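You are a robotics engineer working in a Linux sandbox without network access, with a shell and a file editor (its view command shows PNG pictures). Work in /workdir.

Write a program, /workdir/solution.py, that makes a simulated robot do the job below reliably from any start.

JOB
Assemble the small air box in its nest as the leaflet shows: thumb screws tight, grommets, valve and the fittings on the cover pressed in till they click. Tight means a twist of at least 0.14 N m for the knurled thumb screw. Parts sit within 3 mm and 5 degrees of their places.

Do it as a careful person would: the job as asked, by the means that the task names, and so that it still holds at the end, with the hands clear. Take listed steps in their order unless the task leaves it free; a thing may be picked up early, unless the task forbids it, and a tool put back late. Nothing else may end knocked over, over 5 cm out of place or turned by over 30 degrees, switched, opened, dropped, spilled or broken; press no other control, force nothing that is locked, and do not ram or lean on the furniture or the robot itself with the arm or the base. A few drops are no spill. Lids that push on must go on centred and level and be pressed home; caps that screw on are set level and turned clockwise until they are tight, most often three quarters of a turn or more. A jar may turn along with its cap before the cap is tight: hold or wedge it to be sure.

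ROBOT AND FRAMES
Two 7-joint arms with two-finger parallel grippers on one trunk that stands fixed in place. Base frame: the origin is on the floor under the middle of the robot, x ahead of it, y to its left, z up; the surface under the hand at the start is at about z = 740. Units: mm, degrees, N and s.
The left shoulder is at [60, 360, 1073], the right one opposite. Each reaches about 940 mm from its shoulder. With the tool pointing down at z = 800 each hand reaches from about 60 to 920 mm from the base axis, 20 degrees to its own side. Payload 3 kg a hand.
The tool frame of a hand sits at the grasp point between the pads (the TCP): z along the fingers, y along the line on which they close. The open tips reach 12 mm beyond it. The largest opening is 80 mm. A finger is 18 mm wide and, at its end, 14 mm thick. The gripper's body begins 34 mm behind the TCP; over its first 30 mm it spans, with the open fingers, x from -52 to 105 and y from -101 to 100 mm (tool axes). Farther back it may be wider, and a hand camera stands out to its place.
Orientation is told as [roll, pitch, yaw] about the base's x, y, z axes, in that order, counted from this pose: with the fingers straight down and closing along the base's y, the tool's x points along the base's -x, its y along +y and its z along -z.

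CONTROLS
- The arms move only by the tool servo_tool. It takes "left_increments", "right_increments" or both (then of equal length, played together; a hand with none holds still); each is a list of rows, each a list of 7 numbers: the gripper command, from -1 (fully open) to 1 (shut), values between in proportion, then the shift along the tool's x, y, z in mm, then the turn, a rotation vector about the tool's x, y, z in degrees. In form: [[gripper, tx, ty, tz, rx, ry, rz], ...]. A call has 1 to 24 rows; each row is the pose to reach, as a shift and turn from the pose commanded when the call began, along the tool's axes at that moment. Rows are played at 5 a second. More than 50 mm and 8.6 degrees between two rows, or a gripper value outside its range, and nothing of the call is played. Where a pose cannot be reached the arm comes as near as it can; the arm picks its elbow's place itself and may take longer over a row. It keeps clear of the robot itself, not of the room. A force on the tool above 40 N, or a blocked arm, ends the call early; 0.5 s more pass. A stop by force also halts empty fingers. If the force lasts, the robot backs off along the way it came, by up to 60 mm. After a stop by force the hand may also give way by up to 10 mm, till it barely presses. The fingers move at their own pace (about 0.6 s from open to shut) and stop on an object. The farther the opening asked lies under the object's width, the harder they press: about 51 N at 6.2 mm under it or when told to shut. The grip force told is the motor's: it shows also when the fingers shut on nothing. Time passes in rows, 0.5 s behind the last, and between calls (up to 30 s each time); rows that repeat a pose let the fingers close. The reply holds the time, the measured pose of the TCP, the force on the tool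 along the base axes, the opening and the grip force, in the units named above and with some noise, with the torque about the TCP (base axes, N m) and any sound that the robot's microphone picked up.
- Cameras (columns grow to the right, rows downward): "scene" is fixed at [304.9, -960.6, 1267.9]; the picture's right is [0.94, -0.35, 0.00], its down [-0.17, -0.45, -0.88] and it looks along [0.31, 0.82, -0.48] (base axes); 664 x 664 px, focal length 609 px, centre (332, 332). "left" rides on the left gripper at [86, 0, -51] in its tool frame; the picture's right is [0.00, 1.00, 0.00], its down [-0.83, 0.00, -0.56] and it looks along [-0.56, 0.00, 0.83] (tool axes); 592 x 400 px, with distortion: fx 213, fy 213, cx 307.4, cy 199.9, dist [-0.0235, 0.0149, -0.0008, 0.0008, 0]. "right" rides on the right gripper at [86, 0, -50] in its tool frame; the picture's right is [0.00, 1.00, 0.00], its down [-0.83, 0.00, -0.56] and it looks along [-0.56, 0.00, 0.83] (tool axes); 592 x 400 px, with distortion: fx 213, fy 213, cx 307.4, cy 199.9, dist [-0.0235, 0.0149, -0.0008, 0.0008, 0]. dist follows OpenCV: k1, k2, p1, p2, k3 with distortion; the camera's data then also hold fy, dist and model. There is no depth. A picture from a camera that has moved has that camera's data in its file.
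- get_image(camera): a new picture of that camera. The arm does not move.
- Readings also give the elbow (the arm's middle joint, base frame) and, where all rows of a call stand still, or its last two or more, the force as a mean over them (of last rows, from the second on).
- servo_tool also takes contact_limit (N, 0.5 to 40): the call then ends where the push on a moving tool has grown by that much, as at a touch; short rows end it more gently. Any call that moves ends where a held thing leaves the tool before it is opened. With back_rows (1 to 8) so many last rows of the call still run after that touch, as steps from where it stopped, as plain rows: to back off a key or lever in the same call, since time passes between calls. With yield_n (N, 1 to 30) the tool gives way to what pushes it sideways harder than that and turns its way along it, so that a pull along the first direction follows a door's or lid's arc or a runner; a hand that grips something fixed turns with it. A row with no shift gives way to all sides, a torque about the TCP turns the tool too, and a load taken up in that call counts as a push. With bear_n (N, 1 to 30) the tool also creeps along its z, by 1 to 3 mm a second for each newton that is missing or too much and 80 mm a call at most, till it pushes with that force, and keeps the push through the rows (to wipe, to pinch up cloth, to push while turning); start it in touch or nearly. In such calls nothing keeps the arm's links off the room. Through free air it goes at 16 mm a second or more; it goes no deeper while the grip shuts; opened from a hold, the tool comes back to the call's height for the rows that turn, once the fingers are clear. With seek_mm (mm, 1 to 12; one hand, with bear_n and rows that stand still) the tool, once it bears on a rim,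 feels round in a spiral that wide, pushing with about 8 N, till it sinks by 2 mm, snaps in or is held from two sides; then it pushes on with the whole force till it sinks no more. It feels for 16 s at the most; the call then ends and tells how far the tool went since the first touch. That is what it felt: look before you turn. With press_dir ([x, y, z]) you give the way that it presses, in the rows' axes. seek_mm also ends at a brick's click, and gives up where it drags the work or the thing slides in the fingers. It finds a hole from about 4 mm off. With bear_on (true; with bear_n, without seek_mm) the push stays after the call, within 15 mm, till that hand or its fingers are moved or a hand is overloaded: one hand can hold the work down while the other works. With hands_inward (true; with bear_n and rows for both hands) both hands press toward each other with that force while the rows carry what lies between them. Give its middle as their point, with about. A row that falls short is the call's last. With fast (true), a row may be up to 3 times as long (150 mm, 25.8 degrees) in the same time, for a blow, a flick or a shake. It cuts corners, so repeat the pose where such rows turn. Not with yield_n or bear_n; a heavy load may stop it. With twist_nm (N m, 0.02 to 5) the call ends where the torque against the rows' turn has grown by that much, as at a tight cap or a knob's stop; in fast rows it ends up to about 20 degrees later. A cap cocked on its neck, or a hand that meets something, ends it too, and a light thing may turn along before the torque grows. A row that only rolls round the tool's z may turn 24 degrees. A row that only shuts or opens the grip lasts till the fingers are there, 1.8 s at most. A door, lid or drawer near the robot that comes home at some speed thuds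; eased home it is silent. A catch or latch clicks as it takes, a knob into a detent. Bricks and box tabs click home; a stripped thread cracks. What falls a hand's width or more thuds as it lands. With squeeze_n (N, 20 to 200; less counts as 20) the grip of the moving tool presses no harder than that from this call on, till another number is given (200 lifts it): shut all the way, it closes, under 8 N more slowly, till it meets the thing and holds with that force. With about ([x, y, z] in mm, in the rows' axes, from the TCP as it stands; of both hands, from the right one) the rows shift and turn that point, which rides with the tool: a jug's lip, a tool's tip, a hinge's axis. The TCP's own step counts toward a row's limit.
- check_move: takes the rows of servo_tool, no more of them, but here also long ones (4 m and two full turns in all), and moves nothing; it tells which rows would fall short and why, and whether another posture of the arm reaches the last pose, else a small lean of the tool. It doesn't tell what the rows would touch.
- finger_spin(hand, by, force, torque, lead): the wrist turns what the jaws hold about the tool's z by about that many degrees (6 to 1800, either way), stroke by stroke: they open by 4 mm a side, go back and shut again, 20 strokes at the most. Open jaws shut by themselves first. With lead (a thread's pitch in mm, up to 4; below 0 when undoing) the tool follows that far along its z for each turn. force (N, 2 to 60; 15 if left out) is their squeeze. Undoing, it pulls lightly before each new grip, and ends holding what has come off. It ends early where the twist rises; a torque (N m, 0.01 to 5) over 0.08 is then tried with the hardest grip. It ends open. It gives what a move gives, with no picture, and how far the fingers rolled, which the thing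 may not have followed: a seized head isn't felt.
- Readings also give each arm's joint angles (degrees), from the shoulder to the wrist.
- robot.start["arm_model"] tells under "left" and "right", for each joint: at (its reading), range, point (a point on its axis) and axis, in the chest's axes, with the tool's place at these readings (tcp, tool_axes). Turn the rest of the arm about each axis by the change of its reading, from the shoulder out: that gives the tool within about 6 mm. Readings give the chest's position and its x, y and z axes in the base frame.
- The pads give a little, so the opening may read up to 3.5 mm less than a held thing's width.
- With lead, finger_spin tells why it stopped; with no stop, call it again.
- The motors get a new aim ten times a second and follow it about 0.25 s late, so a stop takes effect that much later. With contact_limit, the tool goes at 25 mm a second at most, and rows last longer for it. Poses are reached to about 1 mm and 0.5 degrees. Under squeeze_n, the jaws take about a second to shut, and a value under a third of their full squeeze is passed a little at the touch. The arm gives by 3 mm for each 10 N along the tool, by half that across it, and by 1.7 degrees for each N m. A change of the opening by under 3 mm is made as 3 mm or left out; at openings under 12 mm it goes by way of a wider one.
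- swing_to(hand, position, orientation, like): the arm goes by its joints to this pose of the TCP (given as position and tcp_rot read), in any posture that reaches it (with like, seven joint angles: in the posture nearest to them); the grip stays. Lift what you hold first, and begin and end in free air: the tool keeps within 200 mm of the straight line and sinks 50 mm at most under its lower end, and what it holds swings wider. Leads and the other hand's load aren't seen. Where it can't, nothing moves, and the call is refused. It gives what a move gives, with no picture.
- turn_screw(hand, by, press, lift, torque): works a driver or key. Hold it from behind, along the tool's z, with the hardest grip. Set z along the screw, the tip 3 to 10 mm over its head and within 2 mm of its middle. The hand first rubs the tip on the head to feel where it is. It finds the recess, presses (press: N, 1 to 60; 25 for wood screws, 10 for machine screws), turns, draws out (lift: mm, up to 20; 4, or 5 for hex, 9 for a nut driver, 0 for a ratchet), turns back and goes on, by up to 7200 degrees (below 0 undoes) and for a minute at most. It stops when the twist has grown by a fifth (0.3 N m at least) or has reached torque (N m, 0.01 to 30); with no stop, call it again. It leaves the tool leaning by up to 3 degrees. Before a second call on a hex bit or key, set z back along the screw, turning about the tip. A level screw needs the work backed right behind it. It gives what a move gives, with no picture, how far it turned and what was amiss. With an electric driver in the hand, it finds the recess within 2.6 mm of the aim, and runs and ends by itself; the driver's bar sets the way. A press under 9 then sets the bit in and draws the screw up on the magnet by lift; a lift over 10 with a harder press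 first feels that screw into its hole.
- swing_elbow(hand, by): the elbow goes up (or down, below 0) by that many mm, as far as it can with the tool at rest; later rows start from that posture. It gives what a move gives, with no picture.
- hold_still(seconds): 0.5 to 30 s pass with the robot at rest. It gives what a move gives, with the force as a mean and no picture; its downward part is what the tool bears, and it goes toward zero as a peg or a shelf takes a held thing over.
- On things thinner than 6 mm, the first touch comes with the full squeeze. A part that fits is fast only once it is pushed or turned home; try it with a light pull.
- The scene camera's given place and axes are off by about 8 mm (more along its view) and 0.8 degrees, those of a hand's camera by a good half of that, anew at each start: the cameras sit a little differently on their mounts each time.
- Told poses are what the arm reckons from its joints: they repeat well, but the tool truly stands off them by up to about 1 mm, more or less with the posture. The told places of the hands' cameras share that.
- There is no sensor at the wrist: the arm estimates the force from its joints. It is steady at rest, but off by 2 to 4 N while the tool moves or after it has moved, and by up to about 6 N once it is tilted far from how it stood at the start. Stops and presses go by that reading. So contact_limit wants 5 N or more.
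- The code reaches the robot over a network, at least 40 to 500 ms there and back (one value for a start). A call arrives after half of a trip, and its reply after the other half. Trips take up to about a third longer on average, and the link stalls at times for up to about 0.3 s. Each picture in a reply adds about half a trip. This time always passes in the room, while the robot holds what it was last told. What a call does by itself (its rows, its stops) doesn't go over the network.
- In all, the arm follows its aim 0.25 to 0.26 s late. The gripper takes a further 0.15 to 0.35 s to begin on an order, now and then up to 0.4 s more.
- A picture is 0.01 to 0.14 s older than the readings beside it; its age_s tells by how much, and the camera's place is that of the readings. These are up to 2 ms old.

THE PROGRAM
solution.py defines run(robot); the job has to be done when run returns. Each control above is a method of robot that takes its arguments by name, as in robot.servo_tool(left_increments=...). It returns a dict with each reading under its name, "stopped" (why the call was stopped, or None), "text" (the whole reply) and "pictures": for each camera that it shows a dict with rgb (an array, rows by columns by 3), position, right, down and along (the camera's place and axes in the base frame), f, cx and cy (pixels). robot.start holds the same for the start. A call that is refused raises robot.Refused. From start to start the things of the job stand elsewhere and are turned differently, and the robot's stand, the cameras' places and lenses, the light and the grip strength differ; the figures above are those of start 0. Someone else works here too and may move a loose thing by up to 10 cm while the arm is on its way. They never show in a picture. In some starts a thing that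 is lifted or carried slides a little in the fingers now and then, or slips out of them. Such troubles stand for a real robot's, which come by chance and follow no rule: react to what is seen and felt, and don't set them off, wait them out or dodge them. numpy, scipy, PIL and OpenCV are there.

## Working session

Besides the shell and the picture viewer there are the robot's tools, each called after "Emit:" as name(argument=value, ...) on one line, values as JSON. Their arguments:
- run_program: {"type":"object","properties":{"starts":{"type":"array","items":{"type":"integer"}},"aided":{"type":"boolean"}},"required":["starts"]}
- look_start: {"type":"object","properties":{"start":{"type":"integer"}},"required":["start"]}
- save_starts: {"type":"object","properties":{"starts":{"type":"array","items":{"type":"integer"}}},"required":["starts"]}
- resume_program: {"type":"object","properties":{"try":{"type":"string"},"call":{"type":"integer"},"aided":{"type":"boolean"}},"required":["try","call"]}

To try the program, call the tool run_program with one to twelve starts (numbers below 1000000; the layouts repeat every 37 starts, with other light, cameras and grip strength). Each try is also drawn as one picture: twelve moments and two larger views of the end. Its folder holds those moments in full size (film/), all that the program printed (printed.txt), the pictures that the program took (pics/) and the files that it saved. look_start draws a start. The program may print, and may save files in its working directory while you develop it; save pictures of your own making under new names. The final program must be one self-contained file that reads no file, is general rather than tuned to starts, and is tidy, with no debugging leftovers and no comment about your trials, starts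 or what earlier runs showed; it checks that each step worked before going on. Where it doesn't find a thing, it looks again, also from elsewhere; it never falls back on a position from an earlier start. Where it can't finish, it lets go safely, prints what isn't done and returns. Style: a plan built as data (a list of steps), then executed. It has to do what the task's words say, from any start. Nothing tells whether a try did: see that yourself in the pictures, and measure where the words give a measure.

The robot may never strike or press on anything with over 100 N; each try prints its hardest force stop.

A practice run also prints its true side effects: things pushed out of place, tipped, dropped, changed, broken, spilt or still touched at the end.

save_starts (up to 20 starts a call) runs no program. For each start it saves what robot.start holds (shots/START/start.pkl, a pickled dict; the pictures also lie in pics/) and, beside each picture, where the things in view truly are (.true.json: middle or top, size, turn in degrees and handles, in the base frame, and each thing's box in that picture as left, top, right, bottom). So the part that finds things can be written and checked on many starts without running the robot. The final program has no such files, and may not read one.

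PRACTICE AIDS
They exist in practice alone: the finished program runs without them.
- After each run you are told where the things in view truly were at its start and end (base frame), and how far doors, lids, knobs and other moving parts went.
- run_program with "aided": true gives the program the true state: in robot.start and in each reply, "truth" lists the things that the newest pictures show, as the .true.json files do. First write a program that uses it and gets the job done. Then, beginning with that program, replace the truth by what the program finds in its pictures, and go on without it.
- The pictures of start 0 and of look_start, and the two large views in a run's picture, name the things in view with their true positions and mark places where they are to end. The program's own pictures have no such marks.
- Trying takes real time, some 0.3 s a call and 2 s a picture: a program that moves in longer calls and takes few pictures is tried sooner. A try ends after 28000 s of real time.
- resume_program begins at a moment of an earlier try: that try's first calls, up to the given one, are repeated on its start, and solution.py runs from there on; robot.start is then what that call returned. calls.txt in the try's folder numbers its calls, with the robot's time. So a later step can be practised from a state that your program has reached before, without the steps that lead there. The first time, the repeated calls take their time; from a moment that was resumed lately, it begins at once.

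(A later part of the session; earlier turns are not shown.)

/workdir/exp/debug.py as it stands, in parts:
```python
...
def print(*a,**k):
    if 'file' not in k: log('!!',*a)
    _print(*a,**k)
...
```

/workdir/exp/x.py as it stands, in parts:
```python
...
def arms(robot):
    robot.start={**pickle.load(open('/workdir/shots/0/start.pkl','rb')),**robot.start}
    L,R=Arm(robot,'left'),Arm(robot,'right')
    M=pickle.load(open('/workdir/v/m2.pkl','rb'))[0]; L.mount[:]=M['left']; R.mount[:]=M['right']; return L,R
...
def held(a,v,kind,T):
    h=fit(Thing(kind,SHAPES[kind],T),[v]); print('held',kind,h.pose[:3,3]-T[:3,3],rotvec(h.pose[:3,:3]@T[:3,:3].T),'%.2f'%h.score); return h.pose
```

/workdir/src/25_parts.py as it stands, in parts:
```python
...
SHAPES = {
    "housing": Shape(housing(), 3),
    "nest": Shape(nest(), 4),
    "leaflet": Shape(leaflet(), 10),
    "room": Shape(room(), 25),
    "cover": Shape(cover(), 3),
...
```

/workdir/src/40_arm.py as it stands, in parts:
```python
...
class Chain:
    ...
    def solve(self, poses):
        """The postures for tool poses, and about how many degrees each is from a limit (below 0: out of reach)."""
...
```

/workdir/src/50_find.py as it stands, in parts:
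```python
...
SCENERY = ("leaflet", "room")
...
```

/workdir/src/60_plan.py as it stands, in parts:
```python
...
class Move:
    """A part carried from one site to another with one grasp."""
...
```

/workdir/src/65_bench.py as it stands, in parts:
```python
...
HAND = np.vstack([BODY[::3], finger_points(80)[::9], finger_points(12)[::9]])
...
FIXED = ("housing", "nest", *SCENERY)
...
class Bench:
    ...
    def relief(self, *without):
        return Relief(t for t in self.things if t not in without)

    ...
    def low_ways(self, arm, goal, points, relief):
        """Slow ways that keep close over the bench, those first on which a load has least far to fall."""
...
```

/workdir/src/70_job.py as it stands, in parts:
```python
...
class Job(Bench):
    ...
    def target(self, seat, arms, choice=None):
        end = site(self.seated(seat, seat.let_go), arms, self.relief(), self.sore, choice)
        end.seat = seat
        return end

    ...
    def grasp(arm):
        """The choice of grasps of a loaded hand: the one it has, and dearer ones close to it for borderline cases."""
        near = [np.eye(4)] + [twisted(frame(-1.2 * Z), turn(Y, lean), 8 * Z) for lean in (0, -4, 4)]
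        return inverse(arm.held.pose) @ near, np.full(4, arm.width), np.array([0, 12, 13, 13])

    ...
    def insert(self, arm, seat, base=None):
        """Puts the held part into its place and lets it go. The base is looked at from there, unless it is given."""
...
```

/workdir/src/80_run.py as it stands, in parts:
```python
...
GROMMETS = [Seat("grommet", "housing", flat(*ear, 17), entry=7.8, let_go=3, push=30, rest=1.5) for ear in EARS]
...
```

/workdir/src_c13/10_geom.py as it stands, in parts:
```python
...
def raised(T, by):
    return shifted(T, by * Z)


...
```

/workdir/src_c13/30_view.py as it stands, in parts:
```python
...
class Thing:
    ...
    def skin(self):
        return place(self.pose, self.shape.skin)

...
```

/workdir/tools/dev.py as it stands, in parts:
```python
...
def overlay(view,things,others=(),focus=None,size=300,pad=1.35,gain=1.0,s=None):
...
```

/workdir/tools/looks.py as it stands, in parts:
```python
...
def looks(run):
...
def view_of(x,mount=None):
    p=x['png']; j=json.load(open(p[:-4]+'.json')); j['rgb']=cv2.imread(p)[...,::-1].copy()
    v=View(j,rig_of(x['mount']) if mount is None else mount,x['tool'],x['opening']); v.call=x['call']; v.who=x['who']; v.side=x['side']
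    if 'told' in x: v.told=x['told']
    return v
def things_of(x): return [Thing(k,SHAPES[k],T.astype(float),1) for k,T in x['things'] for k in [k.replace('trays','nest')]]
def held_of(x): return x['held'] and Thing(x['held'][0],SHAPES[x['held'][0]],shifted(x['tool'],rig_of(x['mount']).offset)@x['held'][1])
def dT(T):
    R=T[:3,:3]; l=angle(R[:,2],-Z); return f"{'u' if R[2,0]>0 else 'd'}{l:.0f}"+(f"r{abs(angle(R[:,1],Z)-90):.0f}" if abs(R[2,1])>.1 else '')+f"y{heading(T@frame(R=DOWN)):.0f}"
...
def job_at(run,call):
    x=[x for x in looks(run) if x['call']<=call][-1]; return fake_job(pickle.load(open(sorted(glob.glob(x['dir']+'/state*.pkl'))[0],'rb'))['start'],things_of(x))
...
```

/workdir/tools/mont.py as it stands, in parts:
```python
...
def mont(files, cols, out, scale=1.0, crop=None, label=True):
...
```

```bash
cd /workdir; export OMP_NUM_THREADS=1 OPENBLAS_NUM_THREADS=1; cat > /tmp/t.py <<'E'
import sys; sys.path.insert(0,'/workdir/tools')
from looks import *
np.set_printoptions(precision=0)
for run,a,b in (('053_start800029',796,836),('053_start900027',644,700)):
    j=job_at(run,a)
    for x in looks(run):
        if a<=x['call']<=b:
            arm=j.arms[x['side']=='right']; p,r=arm.chain.solve(x['tool'][None]); print(x['call'],x['side'],x['who'],x['tool'][:3,3],dT(x['tool']),p[0],r)
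    print(arm.chain.shoulder,arm.chain.upper,arm.chain.fore,arm.chain.rolls,arm.chain.length,arm.chain.offset,arm.chain.crank)
E
python3 /tmp/t.py; grep -ah "posture" runs/05[23]_*/log.txt | wc -l; grep -a "posture" runs/05[23]_*/log.txt | cut -c1-130 | head -40
```

```text
803 left look_round [359.  41. 822.] d8y-90 [-49.  73. -25.  12.  65.] [9.]
806 left look_round [352.  80. 830.] d25y150 [-42.  63.  -7.  52. 173.] [33.]
810 left look_round [390.  92. 822.] d8y30 [-38.  72.  27.  17. -93.] [14.]
813 left take [351.  77. 796.] d31r8y36 [-47.  74.  87.  28. 197.] [9.]
822 left take [351.  78. 796.] d31r8y36 [-47.  74.  87.  28. 197.] [9.]
827 left lay_down [381. 152. 824.] d40r33y112 [-44.  71.  69.  43. 148.] [35.]
832 left lay_down [381. 153. 827.] d40r33y112 [-44.  71.  69.  43. 149.] [36.]
[  60.  360. 1073.] 326.6014390660274 392.7985997938384 [-119.  209.] 206.95806000000002 88.01504247417937 12.119758802088079
646 left look_round [358. 108. 839.] d8y-90 [-43.  73. -26.  13.  73.] [10.]
648 left look_round [358.  44. 844.] d25y-150 [-41.  64. -37.  41. 141.] [37.]
650 left look_round [372.  30. 841.] d8y-30 [-46.  71.  11.  12. -26.] [11.]
653 left take [337.  80. 794.] d30y-0 [-45.  75. 109.  22. 210.] [-4.]
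662 left take [337.  80. 794.] d30y0 [-45.  75. 108.  22. 210.] [-4.]
[  60.  360. 1073.] 326.62075867893026 392.7876780144713 [-119.  209.] 207.0615 88.0182102867469 12.126267000840242
50
runs/052_start148/log.txt:[884 1346s]       posture left [-117.8, -33.1, 148.4, 122.4, 11.4, 8.8, 27.1]
runs/052_start148/log.txt:[889 1355s]       posture left [20.9, -48.6, -41.9, 161.4, -34.1, 63.3, 7.0]
runs/052_start150/log.txt:[1266 2100s]       posture left [22.0, -31.6, -92.2, 162.9, -19.7, 21.5, -80.6]
runs/052_start150/log.txt:[1268 2105s]       posture left [16.3, -12.6, -73.5, 161.9, 32.7, 24.0, -117.1]
runs/052_start153/log.txt:[1246 1850s]       posture left [-23.2, -34.0, 92.2, 161.3, 50.5, 13.2, 23.2]
runs/052_start153/log.txt:[1249 1857s]       posture left [10.5, -9.2, 35.8, 160.6, -53.9, 16.0, 97.6]
runs/052_start155/log.txt:[1434 2223s]       posture right [-79.1, -22.0, 132.2, 136.2, 22.4, 25.6, 35.6]
runs/052_start155/log.txt:[1439 2231s]       posture right [-16.5, -37.8, -3.9, 163.3, -2.9, 54.5, -18.0]
runs/052_start156/log.txt:[1407 2797s]       posture right [-93.0, -39.0, 148.6, 125.1, 14.7, 7.6, 40.8]
runs/052_start156/log.txt:[1428 2836s]       posture right [-2.0, -39.6, -19.1, 163.0, -14.5, 55.9, -8.8]
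runs/052_start156/log.txt:[1492 2940s]       posture left [-85.2, 24.0, 95.4, 167.2, 5.3, 10.5, -85.7]
runs/052_start156/log.txt:[1501 2959s]       posture left [-9.1, -38.4, -11.7, 163.1, -8.7, 55.2, -13.4]
runs/052_start156/log.txt:[1737 3336s]       posture left [64.7, -20.7, -117.1, 142.8, 7.7, 37.6, -119.2]
runs/052_start156/log.txt:[1742 3344s]       posture left [-8.8, -38.6, -12.0, 163.3, -9.1, 54.9, -12.9]
runs/052_start157/log.txt:[627 886s]       posture right [-60.4, -3.6, 104.1, 162.6, -11.6, 11.1, 55.0]
runs/052_start157/log.txt:[633 901s]       posture right [-8.2, -38.6, -12.5, 163.3, -9.5, 55.0, -12.5]
runs/053_start800027/log.txt:[809 1346s]       posture right [112.4, 17.2, -95.4, 160.7, -21.2, 4.3, 70.3]
runs/053_start800027/log.txt:[813 1351s]       posture right [47.9, 22.1, -43.5, 131.8, 12.6, 33.5, 85.8]
runs/053_start800027/log.txt:[1892 3282s]       posture right [100.9, -35.3, -102.3, 147.6, -20.4, 39.7, -102.3]
runs/053_start800027/log.txt:[1901 3297s]       posture right [9.6, -43.0, -31.0, 162.3, -24.0, 58.6, -1.2]
runs/053_start800029/log.txt:[812 1381s]       posture left [-60.0, -36.0, 119.1, 158.2, -13.2, -1.6, 112.4]
runs/053_start800029/log.txt:[847 1426s]       posture left [-55.6, -68.3, 89.0, 140.1, 50.8, 82.1, 111.0]
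runs/053_start800029/log.txt:[849 1428s]       posture left [-55.3, -54.7, 90.2, 141.4, 41.6, 73.2, 118.4]
runs/053_start800029/log.txt:[851 1430s]       posture left [-58.3, -98.7, 83.0, 139.3, 71.4, 107.6, 118.7]
runs/053_start800029/log.txt:[860 1439s]       posture left [-59.6, -85.4, 92.6, 121.9, 65.4, 97.3, 118.4]
runs/053_start800029/log.txt:[868 1446s]       posture left [-79.0, -98.8, 82.7, 111.6, 74.3, 113.4, 118.8]
runs/053_start800029/log.txt:[877 1455s]       posture left [-39.1, -83.8, 91.9, 137.3, 63.6, 91.5, 107.8]
runs/053_start800029/log.txt:[884 1463s]       posture left [-39.9, -84.7, 89.9, 137.6, 63.7, 93.9, 118.7]
runs/053_start800029/log.txt:[896 1474s]       posture left [-39.1, -84.5, 90.2, 136.6, 63.7, 93.5, 118.6]
runs/053_start800029/log.txt:[921 1498s]       posture left [-78.2, -98.6, 87.5, 125.7, 73.4, 110.5, 118.6]
runs/053_start800029/log.txt:[936 1511s]       posture left [-20.7, -85.2, 90.9, 162.8, 67.1, 96.2, 116.0]
runs/053_start800029/log.txt:[938 1513s]       posture left [-20.7, -78.1, 89.9, 163.3, 64.2, 90.2, 118.3]
runs/053_start800029/log.txt:[940 1516s]       posture left [-22.6, -98.6, 92.4, 161.9, 72.4, 107.5, 118.6]
runs/053_start800029/log.txt:[943 1521s]       posture left [-36.9, -96.0, 87.5, 154.4, 73.7, 102.9, 118.5]
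runs/053_start800029/log.txt:[1026 1596s]       posture left [-126.6, -82.5, 94.0, 122.7, 62.4, 92.0, 112.3]
runs/053_start800029/log.txt:[1030 1602s]       posture left [-134.3, -98.6, 86.6, 118.8, 74.8, 109.6, 118.8]
runs/053_start800029/log.txt:[1327 1883s]       posture left [-44.1, -83.0, 92.9, 118.0, 62.6, 94.1, 113.9]
runs/053_start800029/log.txt:[1343 1899s]       posture left [-89.4, -98.7, 82.8, 106.5, 75.0, 112.6, 118.5]
runs/053_start800029/log.txt:[1373 1927s]       posture left [-54.1, -82.9, 93.2, 144.0, 63.6, 88.1, 104.5]
runs/053_start800029/log.txt:[1377 1931s]       posture left [-20.3, -77.3, 89.6, 163.6, 64.0, 89.3, 118.6]
```

```bash
cd /workdir; export OMP_NUM_THREADS=1 OPENBLAS_NUM_THREADS=1; cat > /tmp/t.py <<'E'
import sys; sys.path.insert(0,'/workdir/tools')
from looks import *
np.set_printoptions(precision=0)
run='053_start900030'; L=looks(run); j=job_at(run,303)
for x in L:
    if 290<=x['call']<=312:
        arm=j.arms[x['side']=='right']; p,r=arm.chain.solve(x['tool'][None]); print(x['call'],x['side'],x['who'],x['tool'][:3,3],dT(x['tool']),p[0],r)
x=[x for x in L if x['call']==303][0]; y=[x for x in L if x['call']==307][0]; arm=j.arms[0]; arm.told=x['tool']; arm.held=Thing('grommet',SHAPES['grommet'],y['held'][1])
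t=j.target(GROMMETS[2],[arm],j.grasp(arm)); m=Move(t,t); print(m.price,dT(m.give),m.give[:3,3],arm.chain.solve(np.array([m.give,raised(m.give,19),raised(m.give,60)])))
W=j.low_ways(arm,raised(m.give,19),np.vstack([HAND,arm.held.skin[::5]]),j.relief())
for p in W[:2]: print(p[:,:3,3].T,arm.chain.solve(p)[1])
E
python3 /tmp/t.py
```

```text
291 left look_round [471. -47. 830.] d25y-0 [ -44.   62.   61.   19. -100.] [13.]
295 left take [459. -47. 794.] d1y30 [-46.  62.   1.  28. -77.] [28.]
303 left take [460. -47. 793.] d1y30 [-46.  62.   2.  28. -78.] [28.]
307 left lay_down [ 643. -120.  863.] u21y-90 [-44.  14.  15.  91.  44.] [-1.]
inf d90y0 [0. 0. 0.] (array([[-99.,  82.,  -0.,  90.,   0.],
       [-99.,  82.,  -0.,  90.,   0.],
       [-99.,  81.,  -0.,  90.,   0.]]), array([-165., -156., -137.]))
[[460. 450. 440. 430. 420. 410. 400. 390. 380. 370. 360. 350. 340. 330. 320. 310. 300. 290. 280. 270. 260. 250. 240. 230. 220. 210. 200. 190. 180. 170. 160. 150. 140.
  130. 120. 110. 100.  90.  80.  70.  60.  50.  40.  30.  20.  10.   0.]
 [-47. -46. -45. -44. -43. -42. -41. -40. -39. -38. -37. -36. -35. -34. -33. -32. -31. -30. -29. -28. -27. -26. -25. -24. -22. -21. -20. -19. -18. -17. -16. -15. -14.
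  -13. -12. -11. -10.  -9.  -8.  -7.  -6.  -5.  -4.  -3.  -2.  -1.   0.]
 [793. 786. 786. 786. 786. 786. 786. 787. 789. 790. 791. 792. 793. 794. 795. 796. 797. 797. 798. 798. 798. 799. 799. 799. 799. 798. 798. 797. 797. 796. 795. 794. 793.
  792. 791. 790. 789. 791. 793. 795. 798. 800. 802. 804. 806. 808. 809.]] [28. 29. 31. 32. 31. 30. 29. 28. 27. 25. 24. 23. 22. 21. 19. 18. 17. 16. 15. 13. 12. 11. 10.  9.  8.  7.  6.  5.  4.  3.  2.  1.  1. -0. -1. -1. -2. -2. -2. -3. -3. -3.
 -3. -3. -3. -3. -3.]
[[460. 460. 460. 453. 443. 433. 423. 413. 403. 393. 383. 373. 363. 353. 342. 332. 322. 312. 302. 292. 282. 272. 262. 252. 242. 232. 222. 212. 201. 191. 181. 171. 161.
  151. 141. 131. 121. 111. 101.  91.  81.  71.  60.  50.  40.  30.  20.  10.   0.]
 [-47. -27.  -8.  -0.  -0.  -0.  -0.  -0.  -0.  -0.  -0.  -0.  -0.  -0.  -0.  -0.  -0.  -0.  -0.  -0.  -0.  -0.  -0.  -0.  -0.  -0.  -0.  -0.  -0.  -0.  -0.  -0.  -0.
   -0.  -0.  -0.  -0.  -0.  -0.  -0.  -0.  -0.  -0.  -0.  -0.  -0.  -0.  -0.   0.]
 [793. 786. 787. 788. 786. 786. 786. 787. 788. 790. 791. 792. 793. 794. 795. 796. 796. 797. 797. 798. 798. 799. 799. 799. 799. 799. 798. 798. 797. 797. 796. 796. 795.
  794. 793. 792. 791. 790. 789. 792. 794. 796. 798. 800. 802. 804. 806. 808. 809.]] [28. 28. 29. 31. 32. 34. 36. 38. 37. 35. 34. 32. 31. 30. 28. 27. 25. 24. 23. 21. 20. 19. 17. 16. 15. 13. 12. 11. 10.  9.  8.  7.  6.  5.  4.  3.  2.  1.  1. -0. -1. -1.
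 -2. -2. -2. -3. -3. -3. -3.]
```

```bash
cd /workdir; export OMP_NUM_THREADS=1 OPENBLAS_NUM_THREADS=1; grep -a -B3 -A2 "grip .*/13.0" runs/0[345]*/log.txt | grep -av swing_el | grep -a "grip \|way \|load\|!!\|left the" | sed 's/runs.//; s/.log.txt//; s/stopped in row 1 .*hand.: the held thing //; s/; the commanded.*//' | cut -c1-150 | grep -a -B1 -A1 "/13.0" | tail -70; cat > tools/pic.py <<'E'
from looks import *
# pic.py RUN CALL.. : pictures (with models) taken at or after these calls; prefix z = zoom on held/nearest thing
run=sys.argv[1]; L=looks(run); ims=[]
for a in sys.argv[2:]:
    z=a[0] in 'zn'; c=int(a.lstrip('zn')); x=next(x for x in L if x['call']>=c); v=view_of(x); T=things_of(x); h=held_of(x)
    f=h or min((t for t in T if t.kind not in FIXED),key=lambda t:np.linalg.norm((t.middle-x['tool'][:3,3])[:2]))
    im=overlay(v,[] if a[0]=='n' else [f],focus=f,size=400,pad=2.2,gain=1.4) if z else overlay(v,[t for t in T if t.kind not in SCENERY]*bool(os.environ.get('OV'))+[h]*bool(h and os.environ.get('OV')),focus=f,s=1,gain=1.4)
    cv2.putText(im,f"{x['call']} {x['who']}",(2,14),0,0.5,(0,255,255),1); ims.append(im)
mont(ims,4 if z else 3,'v/b.png',1)
E
sed -i 's/^from looks import \*$/from looks import *; import os/' tools/pic.py; python3 tools/pic.py 053_start900035 n411 n1193 n1250 n1258
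```

```text
032_start105:[166 314s]     grip True w9.9/13.0 gf5.7
032_start105-[168 315s]     load [-0.  -0.5 -0.2] [ 0.1  4.7 -0.1] s0.48 w9.9 gf6.5
032_start105:[246 477s]     grip True w10.4/13.0 gf6.1
032_start105-[248 479s]     load [-0.1 -1.   0. ] [ 0.6  3.8 -0.4] s0.50 w10.4 gf5.8
032_start79-[1014 1785s]   way R* w13/32 u13r13y73-u6y28 t180 (10.5/10.5)
032_start79:[1021 1808s]     grip True w10.1/13.0 gf7.2
032_start79-[1023 1810s] !! fit_part: the grommet is not in the hand
032_start81:[244 408s]     grip True w9.5/13.0 gf9.5
032_start81-[246 409s]     load [-0.2  0.6  0.1] [-0.1  2.6  0.1] s0.45 w9.5 gf9.3
042_start115-[215 388s]      stopped: left the tool
042_start115:[216 391s]     grip True w8.2/13.0 gf11.8
042_start115-[218 393s] !! fit_part: the grommet is not in the hand
042_start115:[257 466s]     grip True w10.4/13.0 gf4.7
042_start115-[259 468s]     load [-0.1  0.8 -0.2] [-0.8  4.2  0.5] s0.43 w10.4 gf4.6
042_start117-[244 342s]   way L w13/27 d30y-60-u44y-120 t90 (1.9/4.4) > L w22/36 d30y-120-u60y-105 t0 (0.5/1.6)
042_start117:[252 362s]     grip True w9.6/13.0 gf6.9
042_start117-[254 364s]     load [-0.1 -0.9 -0.3] [ 0.2  5.  -0.1] s0.44 w9.6 gf7.4
--
042_start121-[390 590s]      stopped: left the tool
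042_start121:[391 593s]     grip True w8.9/13.0 gf8.2
042_start121-[393 594s]     load [ 0.2 -0.7  3.8] [0.7 3.2 0.5] s0.46 w9.9 gf0.1
052_start152-[215 360s]      stopped: left the tool
052_start152:[216 363s]     grip True w8.6/13.0 gf10.1
052_start152-[218 364s] !! fit part (grommet): the grommet is not in the hand
052_start152-[247 409s]   way L w13/27 d30y180-u44y180 t90 (1.9/4.4) > R w22/36 d30y180-u60y-105 t0H (0.5/1.6)
052_start152:[256 432s]     grip True w10.5/13.0 gf5.2
052_start152-[258 434s]     load [ 2.1  0.  -0.6] [ 0.2 13.5 -0.2] s0.41 w10.5 gf6.0
052_start154-[219 319s]   way L w13/27 d30y-60-u44y180 t90 (1.9/4.4) > R w22/36 d30y180-u60y-90 t0H (0.5/1.6)
052_start154:[227 338s]     grip True w9.4/13.0 gf8.9
052_start154-[229 340s]     load [-0.1 -0.4  0.1] [-0.3  2.7  0.2] s0.52 w9.4 gf8.9
--
052_start155-[159 249s]      stopped: left the tool
052_start155:[160 252s]     grip True w8.9/13.0 gf8.5
052_start155-[162 254s] !! fit part (grommet): the grommet is not in the hand
053_start900021-[154 258s]   way R w13/27 u45y45-d29y150 t90 (4.2/6.4) > R w22/36 u45y150-d45y105 t0H (0.8/1.9)
053_start900021:[164 288s]     grip True w9.9/13.0 gf6.1
053_start900021-[166 289s]     load [ 0.2 -0.   0.4] [ 0.  -2.5  0.1] s0.53 w9.9 gf5.5
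053_start900030-[1240 2173s]      stopped: left the tool
053_start900030:[1240 2174s]     grip True w9.1/13.0 gf8.7
053_start900030-[1241 2176s] !! fit part (grommet): the grommet has slipped from the hand
053_start900035-[416 692s]      stopped: left the tool
053_start900035:[416 693s]     grip True w8.9/13.0 gf7.9
053_start900035-[417 694s] !! fit part (grommet): the grommet has slipped from the hand
053_start900035-[1197 2017s]      stopped: left the tool
053_start900035:[1198 2020s]     grip True w9.5/13.0 gf7.3
053_start900035-[1199 2022s] !! fit part (grommet): the grommet has slipped from the hand
053_start900035-[1254 2129s]      stopped: left the tool
053_start900035:[1255 2132s]     grip True w8.2/13.0 gf10.9
053_start900035-[1256 2134s] !! fit part (grommet): the grommet has slipped from the hand
```

View /workdir/v/b.png

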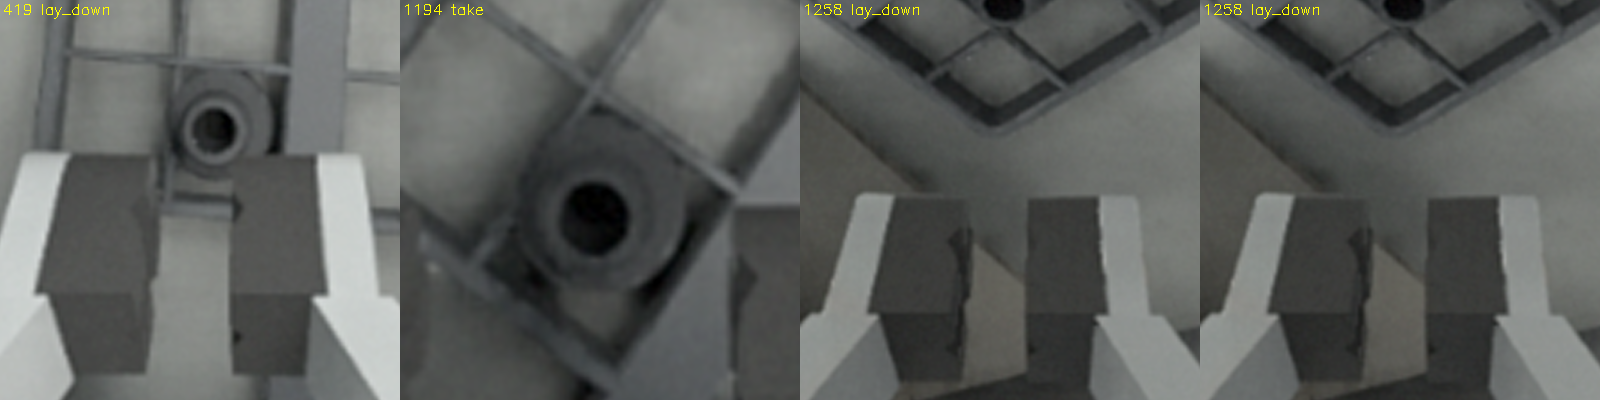

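```bash
cd /workdir && wc -l src/*.py && cat src/10_geom.py src/20_shape.py
```

```text
    91 src/10_geom.py
   150 src/20_shape.py
   105 src/25_parts.py
    96 src/28_hand.py
   252 src/30_view.py
   183 src/40_arm.py
   325 src/50_find.py
   237 src/60_plan.py
   232 src/65_bench.py
   477 src/70_job.py
    76 src/80_run.py
  2224 total
import contextlib
import copy
import functools
import itertools
from collections import Counter
from dataclasses import dataclass
from types import SimpleNamespace

import cv2
import numpy as np
from scipy import ndimage, sparse
from scipy.spatial import KDTree
from scipy.spatial.transform import Rotation

cv2.setNumThreads(1)

# ------------------------------------------------------------------ geometry

X, Y, Z = np.eye(3)
DOWN = np.diag([-1.0, 1.0, -1.0])       # the tool's axes at roll = pitch = yaw = 0
TABLE = 740.0


def unit(v):
    return v / np.maximum(np.linalg.norm(v, axis=-1, keepdims=True), 1e-9)


def turn(axis, degrees):
    return Rotation.from_rotvec(np.multiply.outer(np.radians(degrees), axis)).as_matrix()


def rotvec(R):
    return Rotation.from_matrix(R).as_rotvec(degrees=True)


def angle(a, b):
    return np.degrees(np.arccos(np.clip(np.sum(unit(a) * unit(b), -1), -1, 1)))


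def swing(a, b):
    """The least rotation that takes direction a to direction b."""
    axis = np.cross(a, b)
    if np.linalg.norm(axis) < 1e-6:
        axis = np.cross(a, X if abs(a[0]) < 0.9 else Y)
    return turn(unit(axis), angle(a, b))


def frame(p=(0, 0, 0), R=np.eye(3)):
    T = np.zeros(np.broadcast_shapes(np.shape(p)[:-1], np.shape(R)[:-2]) + (4, 4))
    T[..., :3, :3], T[..., :3, 3], T[..., 3, 3] = R, p, 1
    return T


def flat(x, y, z, yaw=0.0):
    return frame((x, y, z), turn(Z, yaw))


def inverse(T):
    R = np.swapaxes(T[..., :3, :3], -1, -2)
    return frame(-(R @ T[..., :3, 3:])[..., 0], R)


def place(T, points):
    return np.asarray(points, float) @ T[:3, :3].T + T[:3, 3]


def shifted(T, by):
    return frame(T[..., :3, 3] + by, T[..., :3, :3])


def raised(T, by):
    return shifted(T, by * Z)


def twisted(T, R, about):
    """T turned by R about a point."""
    return frame(about + R @ (T[:3, 3] - about), R @ T[:3, :3])


def heading(T):
    return np.degrees(np.arctan2(T[1, 0], T[0, 0]))


def tilt(T):
    return angle(T[..., :3, 2], Z)


def gap(A, B):
    """Distance and angle between two frames."""
    return np.linalg.norm(A[:3, 3] - B[:3, 3]), np.linalg.norm(rotvec(A[:3, :3].T @ B[:3, :3]))


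# -------------------------------------------------------------------- shapes

class Piece:
    """A convex body between two polygons. It hides and blocks if solid, and shows edges if drawn."""

    def __init__(self, low, high, at=(0, 0), T=np.eye(4), solid=True, drawn=True, hole=False, colour=None):
        self.low, self.high = place(T, low + (*at, 0)), place(T, high + (*at, 0))
        self.solid, self.drawn, self.hole, self.colour = solid and not hole, drawn, hole, colour
        self.up = T[:3, 2]
        self.sides = unit(np.cross(np.roll(self.low, -1, 0) - self.low, self.high - self.low))
        self.normals = np.vstack([self.sides, self.up, -self.up])
        self.offsets = np.sum(self.normals * np.vstack([self.low, self.high[0], self.low[0]]), 1)

    def depth(self, points):
        return np.min(self.offsets - points @ self.normals.T, axis=1)

    def wire(self):
        """The corners, and points along the long edges."""
        edges = self.edges(30)
        return np.vstack([self.low, self.high, edges[edges[:, -1] > 20, :3]])

    def edges(self, step):
        """Rows of point, tangent, the two faces' normals and the length that each stands for."""
        up = np.broadcast_to(self.up, self.low.shape)
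        sets = [(self.high, np.roll(self.high, -1, 0), up, up if self.hole else self.sides)]
        if not self.hole:
            sets += [(self.low, np.roll(self.low, -1, 0), -up, self.sides),
                     (self.low, self.high, np.roll(self.sides, 1, 0), self.sides)]
        a, b, n1, n2 = map(np.vstack, zip(*sets))
        length = np.linalg.norm(b - a, axis=1)
        count = np.maximum(1, (length / step + 0.43).astype(int))
        i = np.repeat(np.arange(len(a)), count)
        t = np.concatenate([(np.arange(n) + 0.5) / n for n in count])[:, None]
        return np.c_[a[i] + (b - a)[i] * t, unit(b - a)[i], n1[i], n2[i], (length / count)[i]]

    def surface(self, step):
        """Rows of point and normal, spread over the faces."""
        def spread(a, b, count):
            return a + (b - a) * np.linspace(0, 1, count)[:, None, None]

        def count(a, b):
            return int(np.linalg.norm(a - b, axis=-1).max() / step) + 2

        rows = []
        for i, normal in enumerate(self.sides):
            a, b = np.array([self.low[i], self.high[i]]), np.array([self.low[i - len(self.low) + 1],
                                                                     self.high[i - len(self.low) + 1]])
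            rims = spread(a, b, count(a, b))[:-1]
            rows.append((spread(rims[:, 0], rims[:, 1], count(*a)), normal))
        rims = np.vstack([wall[[0, -1]].transpose(1, 0, 2) for wall, _ in rows])
        for rim, normal in ((rims[:, 0], -self.up), (rims[:, 1], self.up)):
            rows.append((spread(rim, rim.mean(0), count(rim, rim.mean(0))), normal))
        rows = np.vstack([np.c_[p.reshape(-1, 3), np.tile(n, (p.size // 3, 1))] for p, n in rows])
        cells = np.c_[np.round(rows[:, :3] / (0.8 * step)), np.round(rows[:, 3:] @ self.up)]
        return rows[np.sort(np.unique(cells, axis=0, return_index=True)[1])]


def rod(z0, z1, d0, d1=None, sides=24, **options):
    """A cylinder or cone, by its heights and diameters."""
    a = (np.arange(sides) + 0.5) * 2 * np.pi / sides
    ring = np.c_[np.cos(a), np.sin(a), 0 * a] / (1 + np.cos(np.pi / sides))
    return Piece(ring * d0 + z0 * Z, ring * (d1 or d0) + z1 * Z, **options)


def slab(z0, z1, lx, ly, corner=0.0, taper=0.0, **options):
    """A block, by its heights and sides; its corners may be round and its top smaller."""
    def outline(less, z):
        points = []
        for k, sign in enumerate(((1, 1), (-1, 1), (-1, -1), (1, -1))):
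            for a in np.radians(90 * k + np.linspace(0, 90, 5 if corner else 1)):
                middle = np.multiply(sign, (lx / 2 - corner - less, ly / 2 - corner - less))
                points.append((middle[0] + corner * np.cos(a), middle[1] + corner * np.sin(a), z))
        return np.array(points)
    return Piece(outline(0, z0), outline(taper, z1), **options)


def bore(z, d, deep=30, **options):
    return rod(z - deep, z, d, hole=True, **options)


def window(z, lx, ly, corner=0.0, deep=1, **options):
    return slab(z - deep, z, lx, ly, corner, hole=True, **options)


def lathe(*steps):
    """Rods stacked along z; each step is (height of its top, diameter[, top diameter])."""
    return [rod(z0, *step) for z0, step in zip([0] + [s[0] for s in steps], steps)]


ALONG_X = frame(R=turn(Y, 90))          # lays a piece's z along x; its "at" is then (-z, y)


class Shape:
    """A rigid thing: samples of its edges and its surface, and the planes that bound it."""

    def __init__(self, pieces, step=2.0):
        self.solids, self.holes = [p for p in pieces if p.solid], [p for p in pieces if p.hole]
        self.normals = np.vstack([p.normals for p in self.solids])
        self.offsets = np.concatenate([p.offsets for p in self.solids])
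        self.firsts = np.cumsum([0] + [len(p.offsets) for p in self.solids[:-1]])
        drawn = [(p, p.edges(step)) for p in pieces if p.drawn]
        rows = np.vstack([e for _, e in drawn])
        holes = np.concatenate([[p.hole] * len(e) for p, e in drawn])
        keep = self.depth(rows[:, :3] + 0.2 * unit(rows[:, 6:9] + rows[:, 9:12])) < 0
        for a, b in ((6, 9), (9, 6)):       # where pieces join flush there is no edge
            keep &= holes | (self.depth(rows[:, :3] + 0.4 * rows[:, a:a + 3] - 0.1 * rows[:, b:b + 3]) < 0) \
                | (np.sum(rows[:, 6:9] * rows[:, 9:12], 1) > 0.8)
        self.points, self.tangents, self.face1, self.face2, self.lengths = np.split(rows[keep], [3, 6, 9, 12], 1)
        self.lengths = self.lengths[:, 0]
        self.sharp = holes[keep] | (np.sum(self.face1 * self.face2, 1) < 0.8)
        faces = [(p, p.surface(max(step, 2.5))) for p in self.solids]
        rows = np.vstack([s for _, s in faces])
        outer = self.depth(rows[:, :3] + 0.3 * rows[:, 3:]) < 0
        self.skin, self.skin_normals = rows[outer, :3], rows[outer, 3:]
        self.skin_colours = np.array([p.colour or "" for p, s in faces for _ in s])[outer]
        self.middle = (self.skin.min(0) + self.skin.max(0)) / 2
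        self.radius = np.linalg.norm(self.skin - self.middle, axis=1).max()

    def depth(self, points):
        """How far points lie inside the shape (below 0: outside)."""
        return np.max([p.depth(points) for p in self.solids], axis=0)

    def blocks(self, points, deeper):
        """Which points lie that deep in the shape, and not in one of its holes."""
        inside = self.depth(points) > deeper
        for hole in self.holes:
            inside[inside] = hole.depth(points[inside]) < -deeper
        return inside

    def hides(self, points, eye, slack=0.3):
        """Which points the shape hides from the eye (both in the shape's frame)."""
        if not len(points):
            return np.zeros(0, bool)
        normals, room = self.normals.astype("f4"), (self.offsets - slack - self.normals @ eye).astype("f4")
        closing = (points - eye).astype("f4") @ normals.T
        t = room / np.where(np.abs(closing) < 1e-6, np.float32(1e-6), closing)
        enter = np.maximum.reduceat(np.where(closing <= -1e-6, t, np.float32(0)), self.firsts, axis=1)
        leave = np.minimum.reduceat(np.where(closing > -1e-6, t, np.float32(1)), self.firsts, axis=1)
        return np.any(enter < leave, axis=1)

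    def outline(self, eye):
        """The edge samples that the eye sees, and which of them are on the silhouette."""
        sight = eye - self.points
        front1, front2 = np.sum(self.face1 * sight, 1) > 0, np.sum(self.face2 * sight, 1) > 0
        i = np.flatnonzero((front1 != front2) | (self.sharp & front1))
        i = i[~self.hides(self.points[i], eye)]
        return i, (front1 != front2)[i]
```

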